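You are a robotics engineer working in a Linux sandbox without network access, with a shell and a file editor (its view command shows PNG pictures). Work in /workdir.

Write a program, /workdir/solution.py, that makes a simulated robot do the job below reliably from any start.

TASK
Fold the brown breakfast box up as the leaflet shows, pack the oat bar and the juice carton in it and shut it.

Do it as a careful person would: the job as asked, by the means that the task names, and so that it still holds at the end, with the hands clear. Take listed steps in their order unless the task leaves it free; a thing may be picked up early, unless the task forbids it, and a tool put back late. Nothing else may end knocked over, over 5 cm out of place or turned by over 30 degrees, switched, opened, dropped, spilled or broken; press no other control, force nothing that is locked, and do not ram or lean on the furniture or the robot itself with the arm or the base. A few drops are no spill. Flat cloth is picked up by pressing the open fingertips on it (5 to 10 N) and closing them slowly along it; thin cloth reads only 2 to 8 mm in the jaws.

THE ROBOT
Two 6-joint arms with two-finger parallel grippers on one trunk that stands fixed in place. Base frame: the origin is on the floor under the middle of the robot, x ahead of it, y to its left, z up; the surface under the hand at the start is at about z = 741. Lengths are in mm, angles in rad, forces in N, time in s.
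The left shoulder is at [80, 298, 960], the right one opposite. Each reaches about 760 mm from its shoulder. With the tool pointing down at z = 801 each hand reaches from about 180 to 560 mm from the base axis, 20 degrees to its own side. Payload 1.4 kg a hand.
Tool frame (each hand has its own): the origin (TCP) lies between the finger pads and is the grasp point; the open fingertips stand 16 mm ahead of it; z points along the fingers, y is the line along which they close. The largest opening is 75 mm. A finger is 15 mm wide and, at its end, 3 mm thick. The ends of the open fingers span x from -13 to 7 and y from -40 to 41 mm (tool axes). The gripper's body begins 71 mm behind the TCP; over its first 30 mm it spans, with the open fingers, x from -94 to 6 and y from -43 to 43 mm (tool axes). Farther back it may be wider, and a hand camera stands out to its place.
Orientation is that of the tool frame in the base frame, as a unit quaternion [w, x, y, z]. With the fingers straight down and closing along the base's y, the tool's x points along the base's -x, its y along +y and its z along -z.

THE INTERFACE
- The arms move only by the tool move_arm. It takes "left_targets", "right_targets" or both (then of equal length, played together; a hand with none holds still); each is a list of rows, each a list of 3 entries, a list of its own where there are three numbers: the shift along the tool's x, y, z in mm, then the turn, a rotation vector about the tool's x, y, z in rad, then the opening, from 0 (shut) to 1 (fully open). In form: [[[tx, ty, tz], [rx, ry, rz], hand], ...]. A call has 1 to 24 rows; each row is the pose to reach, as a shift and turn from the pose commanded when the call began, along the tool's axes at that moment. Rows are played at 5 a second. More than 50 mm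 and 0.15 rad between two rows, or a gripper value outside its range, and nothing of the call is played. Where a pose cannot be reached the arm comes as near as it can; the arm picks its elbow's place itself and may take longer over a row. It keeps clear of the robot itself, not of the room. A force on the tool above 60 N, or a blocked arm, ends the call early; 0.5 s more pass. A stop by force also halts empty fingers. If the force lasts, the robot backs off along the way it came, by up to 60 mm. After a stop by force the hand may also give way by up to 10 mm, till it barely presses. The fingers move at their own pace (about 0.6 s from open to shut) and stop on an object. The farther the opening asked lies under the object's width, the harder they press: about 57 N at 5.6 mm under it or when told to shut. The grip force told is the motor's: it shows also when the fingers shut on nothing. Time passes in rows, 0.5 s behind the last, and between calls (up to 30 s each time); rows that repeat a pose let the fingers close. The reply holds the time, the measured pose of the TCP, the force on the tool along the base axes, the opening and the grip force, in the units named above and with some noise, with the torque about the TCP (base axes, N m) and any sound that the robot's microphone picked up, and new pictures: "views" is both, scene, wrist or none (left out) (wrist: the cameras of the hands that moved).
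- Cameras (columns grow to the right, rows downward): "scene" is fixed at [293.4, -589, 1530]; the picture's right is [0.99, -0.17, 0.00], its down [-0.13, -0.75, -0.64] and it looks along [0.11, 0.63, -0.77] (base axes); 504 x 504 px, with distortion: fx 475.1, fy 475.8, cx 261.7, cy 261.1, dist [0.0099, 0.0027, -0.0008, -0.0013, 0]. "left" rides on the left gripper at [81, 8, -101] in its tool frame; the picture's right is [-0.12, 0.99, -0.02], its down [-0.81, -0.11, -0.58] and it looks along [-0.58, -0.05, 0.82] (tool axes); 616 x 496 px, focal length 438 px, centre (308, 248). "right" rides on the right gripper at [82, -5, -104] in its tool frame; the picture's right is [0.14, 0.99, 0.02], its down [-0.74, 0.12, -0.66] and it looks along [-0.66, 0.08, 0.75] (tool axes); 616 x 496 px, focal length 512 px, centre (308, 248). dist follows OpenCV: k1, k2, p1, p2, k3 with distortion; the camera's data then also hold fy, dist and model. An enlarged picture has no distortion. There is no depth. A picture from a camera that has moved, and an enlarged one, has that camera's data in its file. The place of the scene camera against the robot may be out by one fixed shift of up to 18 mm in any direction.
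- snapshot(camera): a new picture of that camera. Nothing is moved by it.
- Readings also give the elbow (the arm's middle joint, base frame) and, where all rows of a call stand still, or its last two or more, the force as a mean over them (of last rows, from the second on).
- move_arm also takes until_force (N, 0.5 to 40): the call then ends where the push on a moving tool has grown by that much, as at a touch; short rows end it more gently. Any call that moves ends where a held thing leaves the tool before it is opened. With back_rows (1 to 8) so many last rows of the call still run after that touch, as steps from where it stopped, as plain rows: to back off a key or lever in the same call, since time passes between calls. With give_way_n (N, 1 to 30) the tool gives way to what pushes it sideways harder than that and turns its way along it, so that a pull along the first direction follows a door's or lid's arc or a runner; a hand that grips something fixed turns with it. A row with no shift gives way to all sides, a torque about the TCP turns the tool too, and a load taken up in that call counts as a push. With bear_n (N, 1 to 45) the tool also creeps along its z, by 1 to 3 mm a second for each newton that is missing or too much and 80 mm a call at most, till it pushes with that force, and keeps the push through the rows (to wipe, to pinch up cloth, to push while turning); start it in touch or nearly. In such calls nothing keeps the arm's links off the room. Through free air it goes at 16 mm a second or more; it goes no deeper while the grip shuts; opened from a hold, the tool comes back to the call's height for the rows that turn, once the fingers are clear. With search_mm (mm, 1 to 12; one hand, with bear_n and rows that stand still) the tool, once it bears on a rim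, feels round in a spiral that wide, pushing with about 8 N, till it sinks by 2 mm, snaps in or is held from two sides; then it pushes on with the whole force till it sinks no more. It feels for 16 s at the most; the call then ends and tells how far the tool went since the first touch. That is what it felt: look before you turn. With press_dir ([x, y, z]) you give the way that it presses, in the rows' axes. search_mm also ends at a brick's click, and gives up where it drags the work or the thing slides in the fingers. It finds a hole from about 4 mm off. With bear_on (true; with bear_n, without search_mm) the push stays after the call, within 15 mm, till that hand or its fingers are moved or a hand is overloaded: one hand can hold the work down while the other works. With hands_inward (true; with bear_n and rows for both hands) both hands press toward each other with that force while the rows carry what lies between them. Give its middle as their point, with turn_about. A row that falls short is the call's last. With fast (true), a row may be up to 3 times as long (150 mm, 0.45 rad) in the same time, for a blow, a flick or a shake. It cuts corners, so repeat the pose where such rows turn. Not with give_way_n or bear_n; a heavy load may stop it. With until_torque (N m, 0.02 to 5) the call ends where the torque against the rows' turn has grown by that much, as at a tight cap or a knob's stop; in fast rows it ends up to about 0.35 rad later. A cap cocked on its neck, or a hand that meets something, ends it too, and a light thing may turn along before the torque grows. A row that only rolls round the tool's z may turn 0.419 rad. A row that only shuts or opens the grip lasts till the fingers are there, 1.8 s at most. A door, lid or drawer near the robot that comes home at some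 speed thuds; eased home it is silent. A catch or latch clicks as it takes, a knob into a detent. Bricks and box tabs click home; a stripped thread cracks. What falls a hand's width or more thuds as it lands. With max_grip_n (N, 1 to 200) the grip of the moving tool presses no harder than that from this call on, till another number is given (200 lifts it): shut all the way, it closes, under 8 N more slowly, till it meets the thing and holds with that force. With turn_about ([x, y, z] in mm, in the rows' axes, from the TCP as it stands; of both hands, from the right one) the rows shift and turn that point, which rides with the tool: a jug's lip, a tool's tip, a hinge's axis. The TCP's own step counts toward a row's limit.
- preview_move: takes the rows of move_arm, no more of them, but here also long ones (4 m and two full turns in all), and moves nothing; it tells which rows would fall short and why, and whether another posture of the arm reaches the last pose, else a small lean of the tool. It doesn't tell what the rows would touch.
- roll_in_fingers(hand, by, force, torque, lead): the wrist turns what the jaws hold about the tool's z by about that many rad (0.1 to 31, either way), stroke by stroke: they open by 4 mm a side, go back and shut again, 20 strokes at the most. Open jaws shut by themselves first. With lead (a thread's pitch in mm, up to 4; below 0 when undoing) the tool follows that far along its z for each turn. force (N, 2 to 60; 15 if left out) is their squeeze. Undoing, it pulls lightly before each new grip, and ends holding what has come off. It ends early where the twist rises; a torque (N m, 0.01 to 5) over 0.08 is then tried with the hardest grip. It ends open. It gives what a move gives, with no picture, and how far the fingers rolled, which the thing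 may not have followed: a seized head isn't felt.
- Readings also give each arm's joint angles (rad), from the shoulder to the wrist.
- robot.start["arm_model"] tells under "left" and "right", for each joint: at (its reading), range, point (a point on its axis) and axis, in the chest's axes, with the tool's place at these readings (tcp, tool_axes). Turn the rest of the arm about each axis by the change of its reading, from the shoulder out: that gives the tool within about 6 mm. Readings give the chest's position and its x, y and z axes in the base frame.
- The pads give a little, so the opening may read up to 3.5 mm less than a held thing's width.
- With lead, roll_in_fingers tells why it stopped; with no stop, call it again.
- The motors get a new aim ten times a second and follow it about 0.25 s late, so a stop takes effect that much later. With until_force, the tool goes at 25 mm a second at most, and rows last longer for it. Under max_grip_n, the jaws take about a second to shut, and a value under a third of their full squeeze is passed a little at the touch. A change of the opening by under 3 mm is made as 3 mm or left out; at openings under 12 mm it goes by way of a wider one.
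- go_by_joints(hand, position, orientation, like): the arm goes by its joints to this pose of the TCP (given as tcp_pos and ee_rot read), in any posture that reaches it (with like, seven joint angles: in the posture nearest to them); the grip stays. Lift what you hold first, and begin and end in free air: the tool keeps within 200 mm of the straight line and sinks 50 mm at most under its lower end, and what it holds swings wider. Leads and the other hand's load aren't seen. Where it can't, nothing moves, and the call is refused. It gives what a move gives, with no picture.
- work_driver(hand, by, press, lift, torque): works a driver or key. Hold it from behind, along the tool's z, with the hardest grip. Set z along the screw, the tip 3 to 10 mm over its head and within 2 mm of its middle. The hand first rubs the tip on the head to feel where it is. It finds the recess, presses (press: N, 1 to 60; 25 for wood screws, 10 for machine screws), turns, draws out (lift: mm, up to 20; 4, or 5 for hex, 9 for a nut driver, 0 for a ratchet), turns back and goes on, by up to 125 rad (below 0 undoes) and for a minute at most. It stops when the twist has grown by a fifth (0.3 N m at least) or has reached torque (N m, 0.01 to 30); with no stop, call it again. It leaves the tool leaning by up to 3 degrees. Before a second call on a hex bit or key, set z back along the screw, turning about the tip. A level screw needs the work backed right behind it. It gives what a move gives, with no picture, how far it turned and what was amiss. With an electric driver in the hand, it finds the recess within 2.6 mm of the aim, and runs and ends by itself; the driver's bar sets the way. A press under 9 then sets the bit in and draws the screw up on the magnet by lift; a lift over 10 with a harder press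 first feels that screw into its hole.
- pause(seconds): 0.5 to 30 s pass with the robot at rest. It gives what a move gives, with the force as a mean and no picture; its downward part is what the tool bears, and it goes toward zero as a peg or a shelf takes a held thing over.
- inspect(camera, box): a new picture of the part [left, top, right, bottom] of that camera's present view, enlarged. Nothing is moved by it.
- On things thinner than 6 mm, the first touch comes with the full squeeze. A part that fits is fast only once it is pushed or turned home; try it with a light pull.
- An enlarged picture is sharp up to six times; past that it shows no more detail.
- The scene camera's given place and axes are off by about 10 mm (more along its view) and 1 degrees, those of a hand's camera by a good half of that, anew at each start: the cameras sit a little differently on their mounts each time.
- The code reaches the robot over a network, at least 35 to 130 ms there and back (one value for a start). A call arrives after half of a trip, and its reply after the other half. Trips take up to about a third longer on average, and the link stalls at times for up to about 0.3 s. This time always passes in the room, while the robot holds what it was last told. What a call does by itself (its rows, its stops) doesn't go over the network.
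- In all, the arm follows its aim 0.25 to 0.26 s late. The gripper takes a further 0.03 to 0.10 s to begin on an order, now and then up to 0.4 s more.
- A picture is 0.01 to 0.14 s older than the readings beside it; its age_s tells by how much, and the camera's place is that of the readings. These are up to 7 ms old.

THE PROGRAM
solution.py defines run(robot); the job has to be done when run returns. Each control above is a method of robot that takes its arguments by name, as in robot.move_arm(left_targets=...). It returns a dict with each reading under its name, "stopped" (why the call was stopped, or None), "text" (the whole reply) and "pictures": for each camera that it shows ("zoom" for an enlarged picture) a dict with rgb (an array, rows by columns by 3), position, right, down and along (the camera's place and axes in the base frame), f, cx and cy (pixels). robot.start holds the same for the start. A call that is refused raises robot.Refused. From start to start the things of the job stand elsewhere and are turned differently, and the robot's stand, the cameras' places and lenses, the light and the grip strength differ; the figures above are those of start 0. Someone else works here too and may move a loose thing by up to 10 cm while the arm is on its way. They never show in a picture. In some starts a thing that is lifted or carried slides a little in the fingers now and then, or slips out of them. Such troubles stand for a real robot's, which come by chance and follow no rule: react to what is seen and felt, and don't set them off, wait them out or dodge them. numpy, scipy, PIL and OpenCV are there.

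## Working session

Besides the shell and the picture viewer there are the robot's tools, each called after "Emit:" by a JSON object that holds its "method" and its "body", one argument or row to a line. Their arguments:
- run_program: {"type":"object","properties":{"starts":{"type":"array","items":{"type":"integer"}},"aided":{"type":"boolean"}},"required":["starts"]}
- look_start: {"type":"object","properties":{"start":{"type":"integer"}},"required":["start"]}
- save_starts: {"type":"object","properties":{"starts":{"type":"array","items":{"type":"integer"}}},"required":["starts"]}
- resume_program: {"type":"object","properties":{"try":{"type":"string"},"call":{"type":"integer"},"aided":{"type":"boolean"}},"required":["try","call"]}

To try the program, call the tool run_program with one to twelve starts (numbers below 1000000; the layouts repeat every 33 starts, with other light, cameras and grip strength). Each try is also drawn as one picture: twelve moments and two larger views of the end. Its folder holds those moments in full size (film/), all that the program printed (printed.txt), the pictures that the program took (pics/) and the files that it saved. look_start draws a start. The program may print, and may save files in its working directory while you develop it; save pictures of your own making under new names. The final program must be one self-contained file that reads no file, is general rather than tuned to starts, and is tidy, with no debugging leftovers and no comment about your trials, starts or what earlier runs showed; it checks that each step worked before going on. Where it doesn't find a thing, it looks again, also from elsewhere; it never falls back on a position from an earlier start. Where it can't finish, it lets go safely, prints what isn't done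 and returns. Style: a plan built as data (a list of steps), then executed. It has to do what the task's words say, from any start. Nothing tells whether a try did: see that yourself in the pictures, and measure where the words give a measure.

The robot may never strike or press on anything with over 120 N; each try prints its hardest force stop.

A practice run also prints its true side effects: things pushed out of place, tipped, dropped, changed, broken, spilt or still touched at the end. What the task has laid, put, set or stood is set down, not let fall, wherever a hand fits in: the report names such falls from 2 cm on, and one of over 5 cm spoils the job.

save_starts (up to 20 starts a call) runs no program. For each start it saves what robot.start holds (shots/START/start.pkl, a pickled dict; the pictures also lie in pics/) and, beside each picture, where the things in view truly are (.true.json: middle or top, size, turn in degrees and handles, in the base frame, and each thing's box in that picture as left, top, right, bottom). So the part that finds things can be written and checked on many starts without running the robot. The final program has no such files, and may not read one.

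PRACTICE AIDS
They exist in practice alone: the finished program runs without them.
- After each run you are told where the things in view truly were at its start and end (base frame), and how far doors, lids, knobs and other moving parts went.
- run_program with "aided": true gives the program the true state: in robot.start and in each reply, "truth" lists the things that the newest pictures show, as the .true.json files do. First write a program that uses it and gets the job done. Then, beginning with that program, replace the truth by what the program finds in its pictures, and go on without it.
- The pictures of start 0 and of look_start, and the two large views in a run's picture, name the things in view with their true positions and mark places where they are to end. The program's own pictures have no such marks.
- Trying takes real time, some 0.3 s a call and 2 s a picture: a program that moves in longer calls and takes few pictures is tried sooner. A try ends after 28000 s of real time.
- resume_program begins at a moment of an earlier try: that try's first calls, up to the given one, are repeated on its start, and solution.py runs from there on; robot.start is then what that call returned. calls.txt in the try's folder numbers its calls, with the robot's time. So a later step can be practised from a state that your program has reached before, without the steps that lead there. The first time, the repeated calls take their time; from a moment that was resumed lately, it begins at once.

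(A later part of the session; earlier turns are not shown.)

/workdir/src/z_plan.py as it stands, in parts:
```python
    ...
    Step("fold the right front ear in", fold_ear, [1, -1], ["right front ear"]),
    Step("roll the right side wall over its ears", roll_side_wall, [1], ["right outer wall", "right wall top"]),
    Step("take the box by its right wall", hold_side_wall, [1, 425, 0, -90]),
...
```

```bash
cd /workdir && for s in 0 1 3 4 5 7 8 10; do echo s$s; grep -E '^== .*(roll|pack the oat|take the box)|!!' runs/108_start$s/log.txt | sed -E 's/ +/ /g' | cut -c1-110 | tr '\n' ';' | sed 's/the held thing left the tool/LEFT/g; s/side wall over its ears//g; s/stopped in row/row/g'; echo; done; RUN=108_start7 w/lg '3 square' '4 lay'; cat src/c_arm.py | sed -n 225,358p
```

```text
s0
== 241: 11 roll the right ; !! 250 ['row 9 (right hand): LEFT']; !! 251 ['heard: click, click'];
s1
== 283: 11 roll the right ; !! 292 ['row 11 (right hand): LEFT']; !! 297 ['heard: click, click'];== 303: 12 take the box by its right wall;== 339: 15 roll the left ; !! 348 ['row 9 (left hand): LEFT']; !! 349 ['heard: click, click'];
s3
== 263: 11 roll the right ; !! 272 ['row 10 (right hand): LEFT']; !! 277 ['heard: click, click'];== 283: 12 take the box by its right wall;== 320: 15 roll the left ; !! 329 ['row 9 (left hand): LEFT']; !! 333 ['heard: click, click'];== 339: 16 pack the oat bar; !! 510 ['row 3 (right hand): LEFT'];
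s4
== 228: 11 roll the right ; !! 238 ['row 12 (right hand): LEFT']; !! 243 ['heard: click, click'];== 249: 12 take the box by its right wall;== 285: 15 roll the left ; !! 302 ['heard: click, click'];== 307: 16 pack the oat bar; !! 492 ['row 3 (right hand): LEFT'];
s5
== 225: 11 roll the right ; !! 235 ['row 11 (right hand): LEFT']; !! 240 ['heard: click, click'];== 246: 12 take the box by its right wall;== 283: 15 roll the left ; !! 293 ['row 11 (left hand): LEFT']; !! 295 ['heard: click, click'];== 303: 16 pack the oat bar;
s7
== 285: 11 roll the right ; !! 295 ['row 12 (right hand): LEFT']; !! 300 ['heard: click, click'];== 306: 12 take the box by its right wall;== 343: 15 roll the left ; !! 353 ['row 12 (left hand): LEFT']; !! 355 ['heard: click, click'];== 363: 16 pack the oat bar;
s8
== 250: 11 roll the right ; !! 259 ['row 10 (right hand): LEFT']; !! 264 ['heard: click, click'];== 270: 12 take the box by its right wall;== 307: 15 roll the left ; !! 316 ['row 9 (left hand): LEFT']; !! 320 ['heard: click, click'];== 326: 16 pack the oat bar;
s10
== 263: 11 roll the right ; !! 278 ['heard: click, click'];== 283: 12 take the box by its right wall;== 319: 15 roll the left ; !! 329 ['row 4 (left hand): LEFT']; !! 341 ['heard: click, click'];== 347: 16 pack the oat bar;
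108_start7
== 117: 3 square the blank
 # 121 0.93/518 moved [0.2 -0.8 0. ] -0.1 ERR [0.2 -0.8 0. ] -0.1
126 r [285 -160 734] e[1.9 -3.7 0.6] f[-2.2 0.5 -2.6] w0.0 | l [456 159 734] e[11.2 -6.5 2.9] f[0.2 -0.7 -2.3] w0.0
127 r [285 -160 734] e[1.5 -3.4 0.6] f[-2.5 0.9 -3.3] w0.0 | l [456 159 734] e[10.8 -6.3 2.9] f[-0.5 -0.2 -2.9] w0.0
128 r [285 -160 734] e[1.4 -3.3 0.6] f[-2.7 1.2 -4.2] w0.0 | l [456 159 734] e[9.3 -5.5 2.7] f[-0.9 0.3 -3.9] w0.0
129 r [285 -160 734] e[1.2 -3.1 0.4] f[-3. 1.6 -4.8] w0.0 | l [456 159 734] e[7.8 -4.6 2.3] f[-1.3 0.7 -4.7] w0.0
130 r [279 -168 764] e[3.2 0.2 0.7] f[-0.7 0.1 -0. ] w0.0 | l [457 169 764] e[2.3 -0.9 1.4] f[-0.1 0.1 -0.7] w0.0
 # 134 0.94/643 moved [-32.2 23.7 0. ] 24.3 ERR [0.1 -1.3 0. ] -0.1
139 r [321 -244 734] e[0.4 -3.7 0.8] f[-1.9 0.2 -2.4] w0.0 | l [400 180 734] e[6. 3.5 2. ] f[0.3 -1.8 -4.4] w0.0
140 r [321 -244 734] e[-0.5 -3.9 0.9] f[-1.8 0.7 -3.3] w0.0 | l [400 180 734] e[5.3 2.6 1.8] f[-0.1 -1.9 -6.6] w0.0
141 r [321 -244 734] e[-0.7 -3.8 0.7] f[-1.7 1.1 -4.2] w0.0 | l [400 180 734] e[4.9 2.5 1.6] f[-0.4 -2. -9. ] w0.0
142 r [321 -244 734] e[-0.7 -3.8 0.8] f[-1.7 1.6 -4.7] w0.0 | l [400 180 734] e[2.4 3.2 1.5] f[-0.4 -2.5 -10.1] w0.0
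143 r [320 -254 764] e[0.1 0.7 0.3] f[0.2 -0.2 -0.8] w0.0 | l [407 187 764] e[0.8 0.6 -0.7] f[-0.1 0.1 -1.4] w0.0
 # 147 0.13/69 moved [-0.6 28.1 0. ] 9.0 ERR [-37.4 -28.6 -1. ] -12.6
RETRY 147 the box does not look as expected ['square_blank:217', 'look_at_blank:186', 'adopt:116']
148 r [137 3 166] e[-1.8 2.3 1.1] f[0.2 -0.3 -1.1] w75.0
149 r [326 -127 959] e[4. 1.6 0.2] f[-0.5 -0.2 -0. ] w75.0
150 l [-148 -19 163] e[0.2 0.5 -0.3] f[-0. -0.1 0.3] w75.0
151 l [309 158 955] e[3.6 -2.3 0.2] f[-0.6 0.4 0. ] w75.0
 # 161 0.94/1121 moved [23.7 67.7 0.4] 21.6 ERR [-0.3 -0.7 -0.6] 0.1
 # 165 0.95/506 moved [0.8 -0.5 -0.4] -0.1 ERR [0.5 -1.3 -1. ] -0.0
170 r [321 -244 734] e[-1.1 -6.3 0.5] f[-1.9 1.5 -2.2] w0.0 | l [400 180 734] e[-1.5 4.2 0. ] f[-2. -0.6 -2.3] w0.0
171 r [321 -244 734] e[-3.2 -5.5 0.6] f[-1.4 1.8 -4.7] w0.0 | l [400 180 734] e[-1.1 4.6 0.1] f[-2.3 -1.2 -2. ] w0.0
172 r [321 -244 734] e[-3.2 -5.3 0.5] f[-1.2 2.3 -5.9] w0.0 | l [400 180 734] e[-1.6 3.9 -0.1] f[-2.2 -1.4 -2.8] w0.0
173 r [321 -244 734] e[-3.2 -5.1 0.4] f[-0.9 2.7 -7.4] w0.0 | l [400 180 734] e[-1.3 3.7 -0. ] f[-2.4 -1.9 -2.3] w0.0
174 r [320 -254 764] e[2.3 1.4 0.1] f[-0.4 -0.1 0.5] w0.0 | l [407 187 764] e[1.2 -2. 0.9] f[-0.1 0.4 -0.5] w0.0
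 # 178 0.97/451 moved [2. 7. 0.] 2.3 ERR [0.9 -0.6 0. ] -0.1
== 178: 4 lay the oat bar ready


# A waypoint: the fingertips' pose, the opening, and the force and moment (N m) to exert there.
# A pose or an opening that is left out stays as it is.
At = namedtuple("At", "pose opening force moment", defaults=(None, None, (0, 0, 0), (0, 0, 0)))


class Rig:
    """Moves the arms along true poses, making up for their soft joints."""

    def __init__(self, robot):
        self.robot = robot
        self.arms = {side: Arm(side, robot.start) for side in NAMES}
        self.clicks = 0

    def call(self, control, **arguments):
        try:
            reply = getattr(self.robot, control)(**arguments)
        except self.robot.Refused as refusal:
            raise Trouble(f"{control} was refused: {refusal}") from refusal
        if "left_tcp_pos" in reply:
            for arm in self.arms.values():
                arm.read(reply)
        self.clicks += sum(line.count("click") for line in reply["text"].splitlines() if line.startswith("heard"))
        return reply

    def play(self, rows, **options):
        """Sends {arm: [(joint command, opening), ...]} to the robot.

        The robot also stops where card merely slides off a finger. The rows then go on from there.
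        """
        stops = 0
        while any(rows.values()):
            targets = {}
            for arm, steps in rows.items():
                start = inv(arm.tool(arm.command))
                moves = [(start @ arm.tool(q), opening) for q, opening in steps[:24]]
                targets[f"{arm.name}_targets"] = [[move[:3, 3].tolist(), rotvec(move).tolist(), opening / FULL]
                                                  for move, opening in moves]
            reply = self.call("move_arm", **targets, **options)
            reason = reply["stopped"] or "out of reach" in reply["text"] and "a pose was out of reach"
            if not reason:
                for arm, steps in rows.items():
                    arm.command = steps[:24][-1][0]
                rows = {arm: steps[24:] for arm, steps in rows.items()}
                continue
            slid, stops = re.search(r"row (\d+).*held thing", reason), stops + 1
            first, count = int(slid[1]) - 1 if slid else 0, max(map(len, rows.values()))
            rows = {arm: rows.get(arm, [(arm.command, arm.opening)] * count)[first:] for arm in self.arms.values()}
            for arm in rows:
                arm.command, arm.in_step = arm.q, False  # after a stop both arms hold where they are
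            lost = any(f"{arm.name} hand" in reason and steps[0][1] == 0 and not 1.3 < arm.width < 11
                       for arm, steps in rows.items())
            if not slid or lost or stops > 8:
                for arm in rows:
                    arm.halt()
                raise (Slip if slid else Trouble)(reason)
            lead_in = {arm: [] for arm in rows}
            self.extend(lead_in, {arm: steps[0][0] for arm, steps in rows.items()})
            rows = {arm: [(q, steps[0][1]) for q, _ in lead_in[arm]] + steps for arm, steps in rows.items()}

    @staticmethod
    def extend(rows, commands):
        """Adds one command for each arm to the rows, in as many rows as the robot needs for it."""
        last = {arm: rows[arm][-1][0] if rows[arm] else arm.command for arm in rows}
        steps = np.array([apart(arm.tool(last[arm]), arm.tool(commands[arm])) for arm in rows])
        count = int((steps / (46, 8)).max()) + 1
        for arm in rows:
            rows[arm] += [(q, arm.opening) for q in np.linspace(last[arm], commands[arm], count + 1)[1:]]

    def move(self, paths, frame, speed=150, dwell=0, **options):
        """Takes arms together along straight lines through their waypoints, given in a frame."""
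        rows = {arm: [] for arm in paths}
        for index in range(max(map(len, paths.values()))):
            legs, seconds = {}, 0
            for arm, path in paths.items():
                point = path[min(index, len(path) - 1)]
                point = point if isinstance(point, At) else At(point)
                goal = arm.goal if point.pose is None else frame @ point.pose
                wrench = np.r_[frame[:3, :3] @ point.force, frame[:3, :3] @ point.moment]
                arm.opening = arm.opening if point.opening is None else float(point.opening)
                legs[arm] = arm.goal, goal, arm.wrench, wrench
                distance, angle = apart(arm.goal, goal)
                seconds = max(seconds, distance / speed, angle / 35, norm((wrench - arm.wrench)[:3]) / 20)
            for share in np.linspace(0, 1, max(1, int(np.ceil(5 * seconds - .01))) + 1)[1:]:
                commands = {}
                for arm, (start, goal, before, after) in legs.items():
                    arm.goal = blend(start, goal, share)
                    q = arm.solve(arm.goal, SLACK)
                    if q is None:
                        raise Trouble(f"the {arm.name} arm cannot reach {arm.goal[:3, 3].round()}")
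                    commands[arm] = arm.order(q, before + share * (after - before))
                self.extend(rows, commands)
        self.play({arm: steps + steps[-1:] * dwell for arm, steps in rows.items()}, **options)

    def resume_step(self, arm):
        """Gives an arm in free air an absolute command, so that the relative ones add up again."""
        tool = arm.tool(arm.command)
        self.call("go_by_joints", hand=arm.name, position=tool[:3, 3].tolist(),
                  orientation=np.roll(Rotation.from_matrix(tool[:3, :3]).as_quat(), 1).tolist(),
                  like=np.insert(arm.command, 2, 0).tolist())
        arm.in_step = True

    def travel(self, arm, tip, blocks, opening=None):
        """Takes an arm through free air to a pose, round the blocks and the other arm."""
        end = arm.solve(tip, SLACK)
        if end is None:
            raise Trouble(f"the {arm.name} arm cannot reach {tip[:3, 3].round()}")
        opening = arm.opening if opening is None else float(opening)
        router = Router(arm, self.arms[-arm.side], blocks, max(opening, arm.opening))
        route = router.route(arm.wanted, end)
        if not arm.in_step:
            self.resume_step(arm)
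        rows, arm.opening, arm.goal, arm.trim = {arm: []}, opening, tip, np.zeros(6)
        for via in route:
            start = arm.wanted
            count = int(max(router.length(start, via) / 26, norm(via - start) / .1)) + 3
            for share in (1 - cos(np.linspace(0, 180, count)[1:])) / 2:
                self.extend(rows, {arm: arm.order(start + share * (via - start), np.zeros(6))})
        self.play({arm: rows[arm] + rows[arm][-1:]})

    def settle(self, arm):
        """Works off what a hand still lacks of its goal."""
        for _ in range(2):
            error = arm.lack()
            if arm.off_goal() < .8:
                return
            off = abs(error) > np.array([1, 1, 1, 2, 2, 6]) * 1.2e-3
            onward = np.sign(error) * arm.motion > .9
            arm.motion = np.where(off, np.sign(error), arm.motion)
            fresh = np.where(onward, arm.command + error, arm.order(arm.wanted, arm.wrench))
            rows = {arm: []}
            self.extend(rows, {arm: np.where(off, fresh, arm.command)})
            self.play({arm: rows[arm] + rows[arm][-1:]})
```

```bash
cd /workdir && w/ov 108_7:117-178; for s in 0 1 3 4 5 8 10; do RUN=108_start$s w/lg '3 square' '4 lay' | grep -E '#|start'; done
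```

```text
108_start0
 # 124 0.93/440 moved [0.3 -0.3 0. ] 0.0 ERR [0.3 -0.3 0. ] 0.0
 # 137 0.93/501 moved [2.3 3.1 0. ] -0.4 ERR [0.6 -0.9 0. ] 0.1
 # 149 0.98/411 moved [-0.8 1. 0. ] 1.6 ERR [0.3 -0. 0. ] 0.0
108_start1
 # 139 0.89/474 moved [0.1 -0.2 0. ] -0.0 ERR [0.2 -0.5 0. ] -0.2
 # 152 0.96/467 moved [12.6 -22.9 0. ] -8.9 ERR [-0.3 -0.9 0. ] -0.3
 # 165 0.98/518 moved [3.7 -5.2 0. ] -5.2 ERR [-0.8 -0.9 0. ] -0.1
 # 177 0.95/457 moved [-1.4 0. 0. ] 2.1 ERR [-0.6 -0.7 0. ] -0.0
108_start10
 # 122 0.95/530 moved [-0.7 0.2 0. ] -0.0 ERR [-0.7 0.2 0. ] -0.0
 # 135 0.94/503 moved [-4.1 -7.5 0. ] 2.7 ERR [-0.4 0.4 0. ] 0.0
 # 147 0.98/407 moved [22.9 -28.4 0. ] 10.5 ERR [-0.5 0.3 0. ] -0.3
 # 159 0.63/345 moved [3.8 36.9 0. ] 5.6 ERR [-2.4 1.4 0. ] -0.0 lbe=0(4)
 # 171 0.99/460 moved [1.6 0.4 0. ] -0.2 ERR [-0.1 -0.5 0. ] -0.0 lbe=0(4)
108_start3
 # 121 0.95/407 moved [-0. -0.4 0. ] 0.0 ERR [-0.2 -0.4 0. ] 0.3
 # 134 0.94/425 moved [-1.6 -4.4 0. ] -0.6 ERR [-0.2 0.7 0. ] 0.3
 # 146 0.97/409 moved [-10.5 -13.1 0. ] -0.4 ERR [0.1 0.5 0. ] 0.3
 # 158 0.97/410 moved [-5.3 -2.9 0. ] -2.6 ERR [0. 0.3 0. ] 0.1
108_start4
 # 122 0.95/380 moved [0.1 -0.3 0. ] 0.1 ERR [0.1 -0.3 0. ] 0.1
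 # 134 0.94/344 moved [-7.1 2.6 0. ] 1.5 ERR [-0. -0. 0.] 0.1
108_start5
 # 122 0.91/455 moved [-0.3 -0.8 0. ] 0.1 ERR [-0.5 -0.9 0. ] -0.0
 # 134 0.98/390 moved [-2.3 3. 0. ] 0.3 ERR [-0.3 0.5 0. ] -0.1
108_start8
 # 120 0.92/404 moved [0.8 0. 0. ] 0.0 ERR [0.8 0. 0. ] 0.0
 # 133 0.94/488 moved [0.3 -4.5 0. ] -0.1 ERR [0. -0.4 0. ] -0.0
 # 145 0.98/445 moved [-0.4 1.2 0. ] 1.6 ERR [0.3 -0.4 0. ] -0.1
108_start10
 # 122 0.95/530 moved [-0.7 0.2 0. ] -0.0 ERR [-0.7 0.2 0. ] -0.0
 # 135 0.94/503 moved [-4.1 -7.5 0. ] 2.7 ERR [-0.4 0.4 0. ] 0.0
 # 147 0.98/407 moved [22.9 -28.4 0. ] 10.5 ERR [-0.5 0.3 0. ] -0.3
 # 159 0.63/345 moved [3.8 36.9 0. ] 5.6 ERR [-2.4 1.4 0. ] -0.0 lbe=0(4)
 # 171 0.99/460 moved [1.6 0.4 0. ] -0.2 ERR [-0.1 -0.5 0. ] -0.0 lbe=0(4)
```

View /workdir/w/m.png

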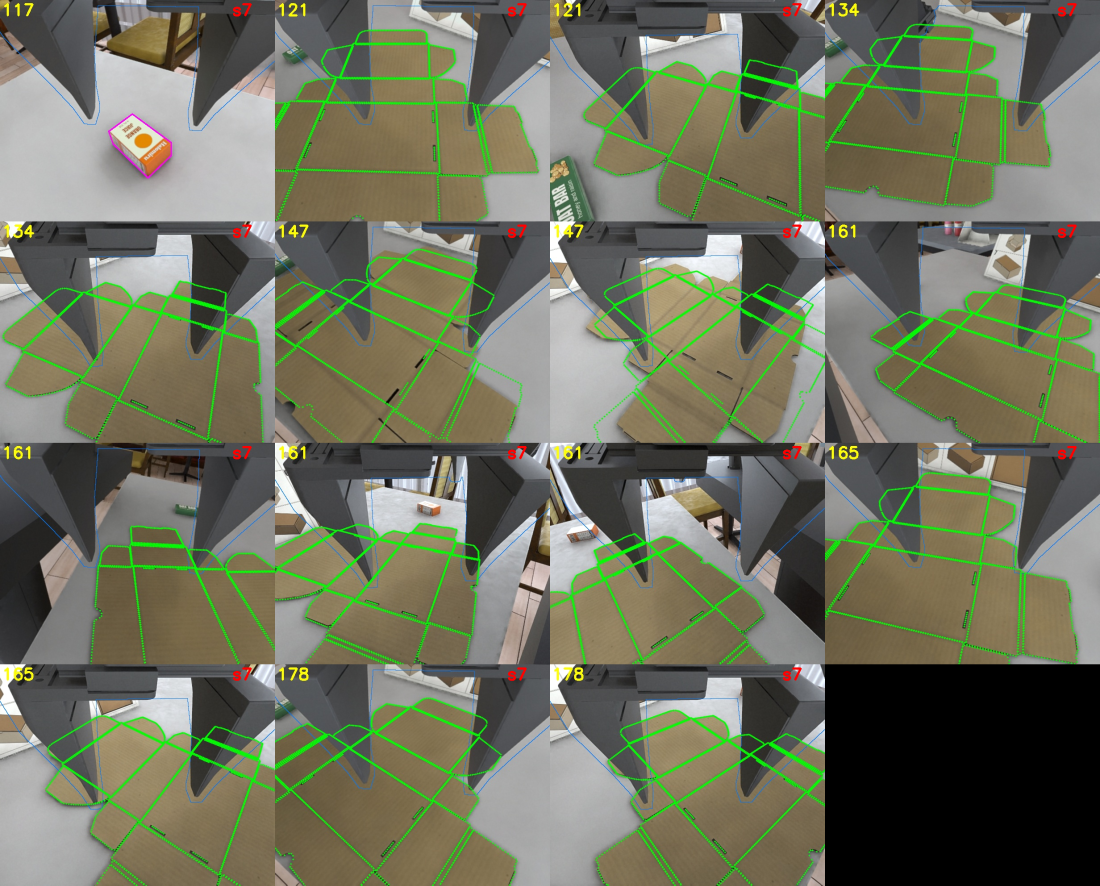

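```bash
cd /workdir && cat src/b_box.py | sed -n 1,60p; for s in 10 1 3; do RUN=108_start$s w/lg '3 square' '4 lay' | awk '/#/{print;k=0;next}{k++; if(k==1||k==4)print}'; done; cat w/t3.py
```

```text
# ----------------------------------------------------------------------------------- the box

THICK = 3.
NAMES = {1: "right", -1: "left"}
Panel = namedtuple("Panel", "parent outward hinge outline")


def rectangle(x0, x1, y0, y1):
    return np.array([(x0, y0), (x1, y0), (x1, y1), (x0, y1)], float)


def die_cut():
    """The panels of the flat blank, each after the one that it hangs on."""
    def symmetric(half):
        return half + [(-x, y) for x, y in half[::-1]]

    front = symmetric([(105, -66.5), (105, -135.3), (10.8, -135.3), (9.4, -130), (4.5, -125.2)])
    flap = symmetric([(92.3, 265.3), (92.3, 306), (90.8, 314), (86, 322), (78.5, 326.7), (69.5, 328.4)])
    ear = np.array([(105, 70), (163, 70), (167, 73.8), (167, 117.5), (142, 130.6), (105, 133.2)])
    inner = [(184.1, 63.3), (250.3, 60.6), (250.3, 48.6), (253.3, 46), (253.3, 24), (250.3, 21.7)]
    inner = np.array(inner + [(x, -y) for x, y in inner[::-1]])
    wing = np.array([(97, 138.6), (107, 139.8), (116.5, 144.2), (125, 150.5), (137, 163.3),
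                     (148.5, 179), (156.8, 194), (156.8, 237.3), (97, 259)])
    rows = [("floor", None, (0, 0), 0, rectangle(-108.3, 108.3, -66.5, 66.5)),
            ("front wall", "floor", (0, -1), 66.5, front),
            ("back wall", "floor", (0, 1), 66.5, rectangle(-105, 105, 66.5, 135.8)),
            ("lid", "back wall", (0, 1), 135.8, rectangle(-97, 97, 135.8, 265.3)),
            ("flap", "lid", (0, 1), 265.3, flap)]
    for side, name in NAMES.items():
        out, flip = (side, 0), (side, 1)
        rows += [(f"{name} front ear", "front wall", out, 105, ear * (side, -1)),
                 (f"{name} back ear", "back wall", out, 105, ear * flip),
                 (f"{name} outer wall", "floor", out, 108.3, rectangle(108.3, 177.4, -67.8, 67.8) * flip),
                 (f"{name} wall top", f"{name} outer wall", out, 177.4, rectangle(177.4, 184.1, -63.6, 63.6) * flip),
                 (f"{name} inner wall", f"{name} wall top", out, 184.1, inner * flip),
                 (f"{name} wing", "lid", out, 96.8, wing * flip)]
    panels = {}
    for name, parent, outward, hinge, outline in rows:
        outline = np.array(outline, float)
        anticlockwise = cv2.contourArea(outline.astype("f"), True) > 0
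        panels[name] = Panel(parent, np.array([*outward, 0.]), hinge, outline if anticlockwise else outline[::-1])
    return panels


PANELS = die_cut()
CREASES = list(PANELS)[1:]


def crease(name):
    """A point on a panel's crease and the axis that it folds about, in the flat blank."""
    outward = PANELS[name].outward
    return outward * PANELS[name].hinge + (0, 0, THICK / 2), np.array([outward[1], -outward[0], 0])


def folded(angles):
    """For each panel, the pose that takes it from the flat blank to its folded place."""
    poses = {"floor": np.eye(4)}
    for name in CREASES:
108_start10
 # 122 0.95/530 moved [-0.7 0.2 0. ] -0.0 ERR [-0.7 0.2 0. ] -0.0
127 r [324 -215 734] e[-0.9 -3.2 0.9] f[-1.6 0.9 -3.4] w0.0 | l [403 138 734] e[-17.8 -3.5 -0.6] f[4.8 2.2 -5.7] w0.0
130 r [324 -215 734] e[-1.2 -2.5 1. ] f[-0.7 1.6 -7.8] w0.0 | l [403 138 734] e[-16. -3.9 -0.7] f[10.9 4.8 -8.5] w0.0
 # 135 0.94/503 moved [-4.1 -7.5 0. ] 2.7 ERR [-0.4 0.4 0. ] 0.0
139 r [392 -162 734] e[-0.5 -3.8 1.9] f[-1.7 0.6 -3.5] w0.0 | l [466 130 734] e[-82.4 27.7 -1.8] f[11.5 -1.2 -11.8] w0.0
142 r [392 -162 734] e[-0.8 -3.2 1.7] f[-0.9 1.7 -8. ] w0.0 | l [466 130 734] e[-79.8 26.8 -2.2] f[19. 1.8 -13.8] w0.0
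 # 147 0.98/407 moved [22.9 -28.4 0. ] 10.5 ERR [-0.5 0.3 0. ] -0.3
151 r [392 -162 734] e[-1.9 -4.2 -0.4] f[-0.7 2.5 -0.5] w0.0 | l [398 180 734] e[-21.8 -1.7 -0.7] f[5. 1.9 -4.8] w0.0
154 r [392 -162 734] e[-1.8 -3.3 -0.5] f[-0.3 3.6 -2.2] w0.0 | l [398 180 734] e[-19.2 -1.8 -0.8] f[10.9 4.9 -8.7] w0.0
 # 159 0.63/345 moved [3.8 36.9 0. ] 5.6 ERR [-2.4 1.4 0. ] -0.0 lbe=0(4)
163 r [392 -162 734] e[-1. -4.7 2.2] f[-1.9 0.6 -2.6] w0.0 | l [398 180 734] e[1.6 3.5 0.8] f[-2. -0.8 -3.2] w0.0
166 r [392 -162 734] e[-1.3 -4.2 1.9] f[-1.4 2. -5.4] w0.0 | l [398 180 734] e[1. 3.2 0.9] f[-2.5 -2. -4.9] w0.0
 # 171 0.99/460 moved [1.6 0.4 0. ] -0.2 ERR [-0.1 -0.5 0. ] -0.0 lbe=0(4)
== 171: 4 lay the oat bar ready
108_start1
 # 139 0.89/474 moved [0.1 -0.2 0. ] -0.0 ERR [0.2 -0.5 0. ] -0.2
144 r [446 -161 748] e[7.5 -4. 0.2] f[0. 0. -0.] w0.0 | l [388 274 748] e[-5.3 3.5 -0.4] f[-0.8 -0.6 -5.4] w0.0
147 r [446 -161 748] e[1.2 -1.4 -0.6] f[-0.7 0.9 1.3] w0.0 | l [388 274 748] e[-4.8 2.3 -0.3] f[1.2 -1. -11.5] w0.0
 # 152 0.96/467 moved [12.6 -22.9 0. ] -8.9 ERR [-0.3 -0.9 0. ] -0.3
157 r [449 -116 748] e[9.7 0.9 2.7] f[0.2 0.1 0.1] w0.0 | l [357 274 748] e[-3.9 4. -0.6] f[-1.3 -1. -3.8] w0.0
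160 r [449 -116 748] e[6.2 1.7 2.2] f[-0.9 0.3 -1.1] w0.0 | l [357 274 748] e[-5. 3.1 -0.8] f[-0.4 -1.8 -6.3] w0.0
 # 165 0.98/518 moved [3.7 -5.2 0. ] -5.2 ERR [-0.8 -0.9 0. ] -0.1
169 r [394 -162 748] e[13.8 3.8 2. ] f[0.1 0.1 -0.7] w0.0 | l [400 180 748] e[-6.3 6.6 -0.8] f[-1.3 -0.4 -3.2] w0.0
172 r [394 -162 748] e[2.7 0.6 1.2] f[-0.6 0.3 -0.7] w0.0 | l [400 180 748] e[-6.1 5.8 -1. ] f[0. -1.9 -6.5] w0.0
 # 177 0.95/457 moved [-1.4 0. 0. ] 2.1 ERR [-0.6 -0.7 0. ] -0.0
== 177: 4 lay the oat bar ready
 # 122 0.95/530 moved [-0.7 0.2 0. ] -0.0 ERR [-0.7 0.2 0. ] -0.0
127 r [324 -215 734] e[-0.9 -3.2 0.9] f[-1.6 0.9 -3.4] w0.0 | l [403 138 734] e[-17.8 -3.5 -0.6] f[4.8 2.2 -5.7] w0.0
130 r [324 -215 734] e[-1.2 -2.5 1. ] f[-0.7 1.6 -7.8] w0.0 | l [403 138 734] e[-16. -3.9 -0.7] f[10.9 4.8 -8.5] w0.0
 # 135 0.94/503 moved [-4.1 -7.5 0. ] 2.7 ERR [-0.4 0.4 0. ] 0.0
139 r [392 -162 734] e[-0.5 -3.8 1.9] f[-1.7 0.6 -3.5] w0.0 | l [466 130 734] e[-82.4 27.7 -1.8] f[11.5 -1.2 -11.8] w0.0
142 r [392 -162 734] e[-0.8 -3.2 1.7] f[-0.9 1.7 -8. ] w0.0 | l [466 130 734] e[-79.8 26.8 -2.2] f[19. 1.8 -13.8] w0.0
 # 147 0.98/407 moved [22.9 -28.4 0. ] 10.5 ERR [-0.5 0.3 0. ] -0.3
151 r [392 -162 734] e[-1.9 -4.2 -0.4] f[-0.7 2.5 -0.5] w0.0 | l [398 180 734] e[-21.8 -1.7 -0.7] f[5. 1.9 -4.8] w0.0
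154 r [392 -162 734] e[-1.8 -3.3 -0.5] f[-0.3 3.6 -2.2] w0.0 | l [398 180 734] e[-19.2 -1.8 -0.8] f[10.9 4.9 -8.7] w0.0
 # 159 0.63/345 moved [3.8 36.9 0. ] 5.6 ERR [-2.4 1.4 0. ] -0.0 lbe=0(4)
163 r [392 -162 734] e[-1. -4.7 2.2] f[-1.9 0.6 -2.6] w0.0 | l [398 180 734] e[1.6 3.5 0.8] f[-2. -0.8 -3.2] w0.0
166 r [392 -162 734] e[-1.3 -4.2 1.9] f[-1.4 2. -5.4] w0.0 | l [398 180 734] e[1. 3.2 0.9] f[-2.5 -2. -4.9] w0.0
 # 171 0.99/460 moved [1.6 0.4 0. ] -0.2 ERR [-0.1 -0.5 0. ] -0.0 lbe=0(4)
== 171: 4 lay the oat bar ready
108_start3
 # 121 0.95/407 moved [-0. -0.4 0. ] 0.0 ERR [-0.2 -0.4 0. ] 0.3
126 r [457 -103 745] e[-0.6 -3.1 1.2] f[0.4 -1.2 1.2] w0.0 | l [321 232 745] e[-2.6 3.2 -0.1] f[-1. -1.2 -3.9] w0.0
129 r [457 -103 745] e[-0.3 -3.1 1.1] f[-0.6 -0.1 4.1] w0.0 | l [321 232 745] e[-2.7 3. -0.3] f[-0.7 -1.6 -5.8] w0.0
 # 134 0.94/425 moved [-1.6 -4.4 0. ] -0.6 ERR [-0.2 0.7 0. ] 0.3
138 r [394 -162 745] e[-0.5 -3.5 0.4] f[1.5 -0.6 0.5] w0.0 | l [400 180 745] e[-12.4 14.5 0. ] f[-0.3 -2.1 -6. ] w0.0
141 r [394 -162 745] e[2.8 0.3 0.2] f[1. 0. -0.7] w0.0 | l [400 180 745] e[-11.3 13.5 -0.2] f[2.4 -5.4 -12.3] w0.0
 # 146 0.97/409 moved [-10.5 -13.1 0. ] -0.4 ERR [0.1 0.5 0. ] 0.3
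150 r [394 -162 745] e[1.4 -6.9 -0.5] f[0.5 0.2 0.3] w0.0 | l [400 180 745] e[11.3 -3.7 2.6] f[0.4 -0.9 -2.9] w0.0
153 r [394 -162 745] e[3.2 -0.9 -0.2] f[-0.5 1.3 -0.2] w0.0 | l [400 180 745] e[4.1 -1.8 1.8] f[-0.3 0.1 -7.1] w0.0
 # 158 0.97/410 moved [-5.3 -2.9 0. ] -2.6 ERR [0. 0.3 0. ] 0.1
== 158: 4 lay the oat bar ready
exec(open('/workdir/w/ft.py').read());import json
job=restore('101_start5',117)
for n in range(20):
    T=[k for f in glob.glob(f'/workdir/shots/{n}/pics/*.true.json') for k in (lambda d:d if isinstance(d,list) else d.get('things',d))(json.load(open(f)))]
    t=[k for k in T if k['name']=='brown breakfast box']
    if not t:print(n,'?');continue
    t=t[0];p=job.stand_at(*t['centre'][:2],t['yaw']);job.box=Box(p);job.near,job.far=apply(p,RIM_POINT)[:,0].min()+10,max(farthest(p)+8,630)
    for s,i in zip((-1,1),job.items.values()):i.pose=place_aside(job,s)
    o=f"{n} {t['centre'][:2]} {t['yaw']} near {job.near:.0f}"
    for k in range(4):
        d,an=apart(*squaring(job,(0,1)))
        if d<11 and an<2.5:break
        st=squaring(job,np.linspace(0,min(1,35/max(an,1),150/d),6));t0=time.time()
        try:pa=push_paths(job,st)
        except Trouble as e:o+=str(e);break
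        L=[apply(inv(st[0]),pa[s][3].pose[:3,3])[:2].round().astype(int) for s in NAMES];S=[[r for r in RIM_SEATS if r[:2]==tuple(l)][0] for l in L]
        A=np.array([(cos(w+f),sin(w+f),(x*sin(w+f)-(y-65)*cos(w+f))/150) for x,y,w,sp in S for f in(-sp,0,sp)]).T;m=np.array([0,65,0])
        r=[nnls(A,unit(apply(e,m)-m+150*rotvec(e)))[1] for e in[inv(a)@b for a,b in zip(st[::2],st[1::2])]]
        o+=f' | {L[0]}{L[1]} {np.mean(r):.2f}';job.box=Box(st[-1])
    print(o,f'{time.time()-t0:.1f}s')
```

```bash
cd /workdir && sed -n '/^def look_at_blank/,$p' bak/s6/g_prepare.py; grep -n "SPOTS\|PRESS" bak/s6/g_prepare.py | head; sed -n 1,135p src/c_arm.py; for s in 0 2 5 8 9 10; do RUN=101_start$s w/lg '3 square' '4 lay' | grep -E '#|start' | head -6| cut -c1-60; done
```

```text
def look_at_blank(job):
    views = [job.view(side) for side in NAMES
             if job.face(side, apply(job.box.pose, (0, 40, 0)) - (0, 100 * side, 0), distance=320)]
    rough, _ = find_flat(views, job.box.pose, 140, range(-40, 41, 4))
    job.adopt(Fit(Box(job.stand_at(*rough[:2, 3], heading(rough))), views, (8, 8, .01, .01, .01, 3), idle=.5))


def squaring(job, shares):
    """Poses of the blank on its way to lying square before the robot, clear of the leaflet's stand."""
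    stages = [blend(job.box.pose, job.stand_at(min(job.far - 330, 325), 10, -91), share) for share in shares]
    limit = max(job.far, farthest(job.box.pose))
    return [shift(min(0, limit - farthest(stage))) @ stage for stage in stages]


def square_blank(job):
    """Slides and turns the blank under two fingertips till its lid points away from the robot."""
    def travelled(start, end):
        return (apply(end, RIM_POINT) - apply(start, RIM_POINT)).ravel()

    look_at_blank(job)
    overshoot, push = 1.1, 6
    for attempt in range(9):
        distance, angle = apart(*squaring(job, (0, 1)))
        if distance < 10 + attempt and angle < 2.5 + attempt / 3:
            return
        stages = squaring(job, np.linspace(0, min(overshoot, 45 / max(angle, 1), 190 / distance), 6))
        paths = press_paths(job, stages, push)
        job.rest(-1)
        for side, path in paths.items():
            job.fly(side, shift(z=25) @ path[0].pose, 0)
        job.box = Box(stages[4])
        job.together(paths, frame=BASE, speed=55)
        look_at_blank(job)
        meant, made = travelled(stages[0], stages[-1]), travelled(stages[0], job.box.pose)
        followed = made @ meant / (meant @ meant)
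        if followed < .7 and push < 14:
            push += 4
        else:
            overshoot = 1 / np.clip(followed, .5, 1)
    raise Trouble("the blank does not slide into place")


def press_paths(job, stages, push):
    """For both hands, waypoints that press a fingertip on the blank, take it through the stages and lift it off."""
    def track(side, point):
        arm, points = job.arms[side], [apply(stage, point) + (0, 0, 5) for stage in stages]
        bearing = job.bearing(side, points[2])
        lean = np.interp(max(norm(place - arm.shoulder) for place in points), (380, 520), (0, 20))
        poses = [shift(*place) @ aim(bearing + 65 * side, bearing, lean) for place in points]
        postures = [arm.solve(pose, SLACK) for pose in poses]
        if any(q is None for q in postures) or Router(arm, job.arms[-side], [], 0).gaps(np.array(postures))[:, 0].min() < 30:
            return None
        cost = max(norm(place[:2] - (400, stage[1, 3] * .6 - 190 * side)) for place, stage in zip(points, stages))
        return cost, poses, arm.balls(np.array(postures), 0)

    def cost_of(pair):
        (right_cost, _, right), (left_cost, _, left) = pair
        gap = (norm(right[:, :, None] - left[:, None], axis=-1) - BALLS[:, 4:5] - BALLS[:, 4]).min()
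        return right_cost + left_cost + 50 * max(0, 55 - gap)

    def path(poses):
        points, press = [pose[:3, 3] for pose in poses], -push * Z
        sliding = [At(pose, force=press + .45 * push * unit(after - before))
                   for pose, before, after in zip(poses, [points[0]] + points, [points[1]] + points[1:])]
        return [At(poses[0]), At(poses[0], force=press), *sliding, sliding[-1], At(poses[-1], force=press),
                At(shift(z=25) @ poses[-1])]

    pairs = list(itertools.product(*(filter(None, [track(side, point) for point in PRESS_POINTS]) for side in NAMES)))
    if not pairs:
        raise Trouble("the blank is out of reach")
    return {side: path(poses) for side, (_, poses, _) in zip(NAMES, min(pairs, key=cost_of))}
175:PRESS_POINTS = [(0, -95, 0), (0, 100, 0), (0, 200, 0), (0, 290, 0)] + [
246:    pairs = list(itertools.product(*(filter(None, [track(side, point) for point in PRESS_POINTS]) for side in NAMES)))


# ---------------------------------------------------------------------------------- the arms

FULL = 75.
TIP = shift(0.5, 0, 14)
TOOL = shift(-44, 0, -166.3) @ DOWN
LOWEST = np.array([-2.583, -1.536, .035, -1.536, .035, -2.059])
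HIGHEST = np.array([3.019, 2.059, 3.054, 1.536, 3.107, 2.059])
STIFFNESS = np.array([80, 80, 80, 10, 10, 10.])               # N m per rad
FRICTION = np.array([6, 7.6, 6.8, 20, 19, 20]) / 1e3          # rad that a moving joint trails
LOAD_FRICTION = np.array([0, 2.15, 2.15, 10, 12, 0]) / 1e3    # the same, per N m of load
FLEX = np.array([1, 1.2, 0, 6, 6, 6]) / 1e3                   # rad per N m that the motor doesn't read
PLAY = np.array([2.8, 2.8, 2.8, 6.5, 6.5, 6.5]) / 1e3         # rad of backlash to either side
MASSES = [(1, (0, 0, 132), 1.5), (2, (122, 0, 50), 1.), (3, (0, 0, -50), .5), (4, (0, 0, -35), .4),
          (5, (0, 0, -75), .7)]
SLACK = .15
TRUNK = Block(shift(58, 0, 830), np.array([100, 360, 45]))

# Balls that cover an arm: link, x, y, z, radius, and which way the ball moves as the jaws open.
BALLS = np.array(
    [(1, 0, 0, z, 44, 0) for z in (130, 200, 264)]
    + [(2, x, 0, 60, r, 0) for x, r in ((30, 36), (80, 35), (125, 35), (165, 35), (205, 42), (248, 48))]
    + [(3, 44, 0, -36, 37, 0), (3, 71, 0, -76, 38, 0), (4, 5, 0, 0, 37, 0)]
    + [(6, -43, 0, -145, 33, 0), (6, -44, 0, -110, 32, 0)]
    + [(6, x, y, -86, 15, 0) for x in (-82, -45, -8) for y in (-30, 30)]
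    + [(6, x, 0, z, r, 0) for x, z, r in ((25, -108, 9), (45, -110, 8), (65, -114, 8), (90, -118, 17))]
    + [(6, x, y * jaw, z, r, jaw) for jaw in (-1, 1) for x, y, z, r in
       ((0, 1, 9, 5), (-3, 2, -5, 6), (-10, 4, -22, 10), (-3, 10, -52, 12), (-40, 8, -50, 12), (-82, 12, -65, 10))],
    float)


class Arm:
    """Kinematics of one arm, its calibration, and what it was last told."""

    def __init__(self, side, reply):
        self.side, self.name = side, NAMES[side]
        self.shoulder = np.array([60, -300 * side, 960.])
        self.joints = [(shift(*self.shoulder), 2, side, 0), (shift(20), 1, 1, 0), (shift(z=264), 1, 1, np.pi / 2),
                       (shift(245, 0, 60), 1, 1, np.pi / 2), (shift(z=-74), 0, -side, np.pi / 2),
                       (np.eye(4), 2, -side, 0)]
        self.set_errors(np.zeros(23))
        self.friction, self.sag = np.ones(6), np.zeros(6)
        self.read(reply)
        self.command, self.wanted = self.q.copy(), self.q.copy()
        self.motion, self.trim, self.wrench = np.zeros(6), np.zeros(6), np.zeros(6)
        self.goal, self.opening = self.tip(), FULL
        self.in_step = False

    def set_errors(self, errors):
        """Takes the errors of the shoulder's place, the camera's mount, the joints' zeros, flex and play."""
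        self.errors = errors
        self.base = shift(*errors[3:6]) @ about(self.shoulder, turn((errors[:3] + (0, -16, 0)) / 1e3))
        self.mount = shift(*errors[9:12]) @ turn(errors[6:9] / 1e3)
        self.zeros = errors[12:18] / 1e3
        self.flex = FLEX + np.r_[0, errors[[18, 19, 20, 20, 20]]] / 1e3
        self.play = PLAY + np.repeat(errors[21:], 3) / 1e3

    def read(self, reply):
        pose = shift(*reply[f"{self.name}_tcp_pos"])
        pose[:3, :3] = Rotation.from_quat(np.roll(reply[f"{self.name}_ee_rot"], -1)).as_matrix()
        q = self.inverse(pose)
        self.q = np.delete(reply[f"{self.name}_joint angles"], 2) if q is None else q
        self.width = reply[f"{self.name}_opening"]

    def frames(self, q):
        """The poses of the six links and the tool, for one set of joint angles or many."""
        pose, frames = np.eye(4), []
        for (offset, axis, sign, zero), angle in zip(self.joints, np.transpose(q)):
            pose = pose @ offset @ spin(axis, sign * (angle - zero))
            frames.append(pose)
        return np.stack(frames + [pose @ TOOL], -3)

    def tool(self, q):
        return self.frames(q)[-1]

    def inverse(self, tool):
        wrist = tool @ inv(TOOL)
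        x, y, z = wrist[:3, 3] - self.shoulder
        bearing = np.arctan2(y, x)
        rest = spin(2, -bearing) @ wrist
        pitch, roll = np.arctan2(rest[0, 2], rest[2, 2]), np.arctan2(rest[1, 0], rest[1, 1])
        out, up = np.hypot(x, y) - 20 + 74 * np.sin(pitch), z + 74 * np.cos(pitch)
        upper, fore = 264, np.hypot(245, 60)
        bend = (out ** 2 + up ** 2 - upper ** 2 - fore ** 2) / (2 * upper * fore)
        if abs(bend) > 1:
            return None
        lift = np.arctan2(out, up) - np.arctan2(fore * np.sqrt(1 - bend ** 2), upper + fore * bend)
        elbow = np.arccos(bend) + np.arctan2(60, 245)
        return np.array([self.side * bearing, lift, elbow, pitch + np.pi - lift - elbow,
                         np.pi / 2 + self.side * np.arcsin(np.clip(rest[1, 2], -1, 1)), -self.side * roll])

    def statics(self, q):
        """The torques of gravity on the joints, and the Jacobian (m, rad) of the fingertips."""
        frames = self.frames(q)
        axes = np.array([sign * frame[:3, axis] for (_, axis, sign, _), frame in zip(self.joints, frames)])
        origins, gravity = frames[:6, :3, 3], np.zeros(6)
        for link, centre, mass in MASSES:
            lever = apply(frames[link], centre) - origins
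            gravity[:link + 1] += (9.81e-3 * mass * (lever[:, 0] * axes[:, 1] - lever[:, 1] * axes[:, 0]))[:link + 1]
        return gravity, np.hstack([np.cross(axes, (frames[6] @ TIP)[:3, 3] - origins) / 1e3, axes]).T

    def true_joints(self, q, motion=0, wrench=np.zeros(6)):
        gravity, jacobian = self.statics(q)
        load = gravity - jacobian.T @ wrench
        return q + self.zeros + self.flex * load + self.play * np.clip(load / .25 - motion, -1, 1)

    def tip(self):
        """Where the middle between the fingertips truly is."""
        return self.base @ self.tool(self.true_joints(self.q, self.motion, self.wrench)) @ TIP

    def solve(self, tip, slack=0.):
        """The joint readings that put the fingertips at a pose, or None if it is out of reach.

        A wrist joint at its end may leave the hand's turn short by `slack` rad.
        """
        exact = self.inverse(inv(self.base) @ tip @ inv(TIP))
        if exact is None:
            return None
        exact = 2 * exact - self.true_joints(exact)
        q = exact.clip(LOWEST + .07, HIGHEST - .07)
        if (abs(q - exact) > np.repeat((0, slack), 3)).any():
            return None
        for _ in range(2 * int((q != exact).any())):
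            lack = ((self.tool(exact) - self.tool(q)) @ TIP)[:3, 3]
            q[:3] += np.linalg.solve(self.statics(q)[1][:3, :3], lack / 1e3)
        return q

    def order(self, q, wrench):
        """The command that brings the soft joints to q while the hand exerts a wrench."""
        self.motion = np.clip(self.motion + (q - self.wanted) / .002, -1, 1)
        self.wanted, self.wrench = q, wrench
        gravity, jacobian = self.statics(q)
        torque = jacobian.T @ wrench
        lead = self.motion * self.friction * (FRICTION + LOAD_FRICTION * abs(gravity - torque))
101_start0
 # 124 0.93/438 moved [0.2 -0.5 0. ] 0.0 ERR [0.2 -0.5 0. ] 
 # 133 0.96/416 moved [3.3 -11.6 0. ] 7.0 ERR [0.5 -1. 0. ] 
 # 141 0.98/402 moved [1.4 -3.1 0. ] 3.1 ERR [0.2 -0.1 0. ] 
101_start2
 # 125 0.93/412 moved [0.2 -0.2 0. ] -0.0 ERR [0.1 0. 0. ] 0
 # 134 0.98/406 moved [14.4 14.3 0. ] 4.3 ERR [-0.2 0.6 0. ]
 # 142 0.98/409 moved [0.4 9. 0. ] 2.0 ERR [-0.1 0.6 0. ] 0.
101_start5
 # 121 0.91/456 moved [0.4 -0.7 0. ] 0.1 ERR [-0.2 -1. 0. ] 
 # 129 0.94/449 moved [-32.3 -6.7 0. ] -19.1 ERR [0.2 0.8 0.
 # 138 0.95/402 moved [-49. 4.6 0. ] -28.5 ERR [0.4 0.7 0. ]
 # 147 0.96/423 moved [-42.8 0.9 0. ] -24.3 ERR [-0.2 0.5 0.
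 # 155 0.96/419 moved [-37.1 -1.6 0. ] -21.0 ERR [0.2 0.6 0.
101_start8
 # 122 0.92/410 moved [0.9 -0.1 0. ] -0.0 ERR [0.9 -0.1 0. ]
 # 131 0.93/448 moved [23.2 3.9 0. ] 7.5 ERR [0.1 -0.1 0. ] 
 # 139 0.98/444 moved [12.5 2.6 0. ] 2.6 ERR [-0.3 -0.2 0. ]
101_start9
 # 125 0.93/497 moved [-0.1 -0.1 -0. ] -0.0 ERR [-0.1 -0.1 -
 # 134 0.96/429 moved [12.5 -19.9 0. ] 4.1 ERR [-0.4 0. 0. ]
101_start10
 # 122 0.96/537 moved [-0.6 0.3 0. ] -0.0 ERR [-0.6 0.3 0. ]
 # 131 0.96/542 moved [56.1 24.1 -0. ] 18.2 ERR [-0.4 -0.2 0
 # 140 0.93/437 moved [23.7 1.6 0. ] 9.3 ERR [-0.1 0.5 0. ] 
 # 149 0.98/472 moved [7.3 3.5 0. ] 5.1 ERR [-0.5 -0.6 0. ] 
```

```bash
cd /workdir && grep -n "^def \|^class \|    def " src/d_see.py; sed -n '/^def find_flat/,/^class /p' src/d_see.py; sed -n '/^class Cover/,$p' src/d_see.py; cat w/ft.py; sed -n 175,177p bak/s6/g_prepare.py; sed -n 136,175p src/c_arm.py
```

```text
10:def camera_pose(picture):
16:def sample(image, pixels):
21:class Camera:
24:    def __init__(self, arm, picture):
28:    def pose(self, view):
32:    def tip_to_see(self, point, orientation, distance):
37:    def learn_white(self, views):
47:class View:
50:    def __init__(self, camera, picture, other):
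72:    def moved(self, change):
77:    def project(self, points):
81:    def rays(self, pixels):
84:    def on_level(self, pixels, height):
88:    def card(self):
98:    def darkness(self):
106:def blank_map():
114:def on_blank(points):
119:def rim_samples(step=3.5):
137:def ray_lengths(panels, origin, rays):
152:def find_flat(views, guess, reach, turns):
169:class Fit:
179:    def __init__(self, box, views, loose, creases=None, idle=1.):
188:    def moved_box(self):
192:    def step(self, spread, doubt):
207:    def landmarks(panels, eye):
220:    def match(self, box, number, doubt):
271:    def pose_slopes(pose, points, pull):
274:    def support(self, name="floor"):
279:    def doubt(self, name):
283:class Calibration:
288:    def __init__(self, cameras, guess):
292:    def add(self, view):
304:    def misfits(self, values):
314:    def solve(self):
327:    def agreeing(self, camera):
335:class Cover:
338:    def __init__(self, views, level):
347:    def score(self, box):
351:    def search(self, box):
353:        def moved(change):
def find_flat(views, guess, reach, turns):
    """Lays the blank's shape over the views seen from above. Gives its best pose near a guess."""
    cell, half = 5, 350
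    axis = np.arange(-half - reach, half + reach + 1, cell)
    ground = apply(guess, np.dstack([*np.meshgrid(axis, axis), np.full((len(axis),) * 2, THICK)]))
    votes = np.array([sample(view.card(), view.project(ground)[0]) - .5 for view in views])
    votes = np.nansum(votes, 0) / np.maximum(np.isfinite(votes).sum(0), 1)
    shape = cv2.resize(BLANK.astype("f"), (141, 141), interpolation=cv2.INTER_AREA)
    found = []
    for angle in turns:
        turned = cv2.warpAffine(shape, cv2.getRotationMatrix2D((70, 70), -float(angle), 1), (141, 141))
        _, score, _, place = cv2.minMaxLoc(cv2.matchTemplate(votes.astype("f"), turned, cv2.TM_CCORR))
        found.append((2 * score / shape.sum(), angle, place))
    score, angle, place = max(found)
    return guess @ shift(*(np.array(place) * cell - reach)) @ rz(angle), score


class Fit:
class Cover:
    """Scores a box by how much more card than other things it covers in some views."""

    def __init__(self, views, level):
        pixels = np.mgrid[4:616:10, 4:496:10].reshape(2, -1).T
        self.probes = []
        for view in views:
            vote = view.card()[pixels[:, 1], pixels[:, 0]] - .5
            on_table = (abs(view.on_level(pixels, level)[:, :2] - (440, 0)) < (220, 460)).all(1)
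            vote = np.where(on_table | (vote < 0), vote, vote / 3)
            self.probes.append((view.pose[:3, 3], view.rays(pixels[np.isfinite(vote)]), vote[np.isfinite(vote)]))

    def score(self, box):
        panels = box.panels()
        return sum(vote[np.isfinite(ray_lengths(panels, eye, rays)).any(1)].sum() for eye, rays, vote in self.probes)

    def search(self, box):
        """Slides and turns the box on the table, coarse to fine, till it scores best."""
        def moved(change):
            return Box(box.pose @ shift(*25 * change[:2]) @ rz(6 * change[2]), box.angles)

        best = np.zeros(3)
        for (scale, count), axis in itertools.product(((1, 3), (1, 2), (.5, 2), (.5, 1), (.25, 1)), np.eye(3)):
            best = max((best + step * scale * axis for step in range(-count, count + 1)),
                       key=lambda change: self.score(moved(change)) - .2 * change @ change)
        return moved(best)
# offline refit of saved views
exec(open('/workdir/w/dev.py').read())
def load(f):
    n,V,prior,got,Dev.truth,Dev.W,*a=undump(f);Dev.n=n
    for v in V:v.raw=v.raw.astype('f')+(v.raw.dtype=='uint8')
    return V,prior,got,(a[0] if a else None)
def err(box,names):
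    B=true_box();o=''
    if B is not None:D=inv(Dev.W@B)@box.pose;o=f"{D[:3,3]} {heading(D):.1f}"
    return o+''.join(f" {short(n)}={box.angles[n]:.0f}({Dev.truth.get(n,{}).get('now',np.nan):.0f})" for n in names)
class J:
    def __init__(s,box):s.box=box
    def adopt(s,fit):return fit
PRESS_POINTS = [(0, -95, 0), (0, 100, 0), (0, 200, 0), (0, 290, 0)] + [
    (side * x, y, 0) for side in NAMES for x, y in ((215, 0), (140, 0), (70, -95), (70, 100), (120, 210))]

        lead += self.true_joints(q) - self.true_joints(q, self.motion, wrench)
        return np.clip(q + lead + (torque - self.sag * gravity) / STIFFNESS + self.trim, LOWEST + .04, HIGHEST - .04)

    def lack(self):
        """What the joints still lack of the posture that is wanted."""
        return self.true_joints(self.wanted) - self.true_joints(self.q, self.motion, self.wrench)

    def halt(self):
        """Drops what was wanted, so that the next move begins where the hand is."""
        self.wanted, self.goal, self.wrench, self.trim = self.q, self.tip(), np.zeros(6), np.zeros(6)

    def off_goal(self):
        return apart(self.tip(), self.goal)[0]

    def insist(self, share=.7):
        """Makes the next commands lead by more, where something holds the hand back."""
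        self.trim = np.clip(self.trim + share * self.lack(), -.12, .12)

    def relax(self):
        self.trim = np.zeros(6)

    def learn_lag(self, views):
        """Learns each joint's friction and sag from how far it lagged its command in some views."""
        lags = np.array([view.command - view.q for view in views])
        gravity = np.array([self.statics(view.q)[0] for view in views])
        rubs = np.array([view.motion for view in views]) * (FRICTION + LOAD_FRICTION * abs(gravity))
        for joint, noise in enumerate(FRICTION / 3):
            causes = np.c_[rubs[:, joint], -gravity[:, joint] / STIFFNESS[joint]] / noise
            rows, values = np.vstack([causes, np.diag([3, 25])]), np.r_[lags[:, joint] / noise, 3, 0]
            self.friction[joint], self.sag[joint] = np.linalg.lstsq(rows, values, rcond=None)[0]

    def balls(self, q, opening):
        local = np.c_[BALLS[:, 1:4], np.ones(len(BALLS))]
        local[:, 1] += BALLS[:, 5] * opening / 2
        frames = self.base @ self.frames(q + self.zeros)
        return np.einsum("...kij,kj->...ki", frames[..., BALLS[:, 0].astype(int), :3, :], local)


class Router:
    """Finds a way through free air for one arm, by its joints."""
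```

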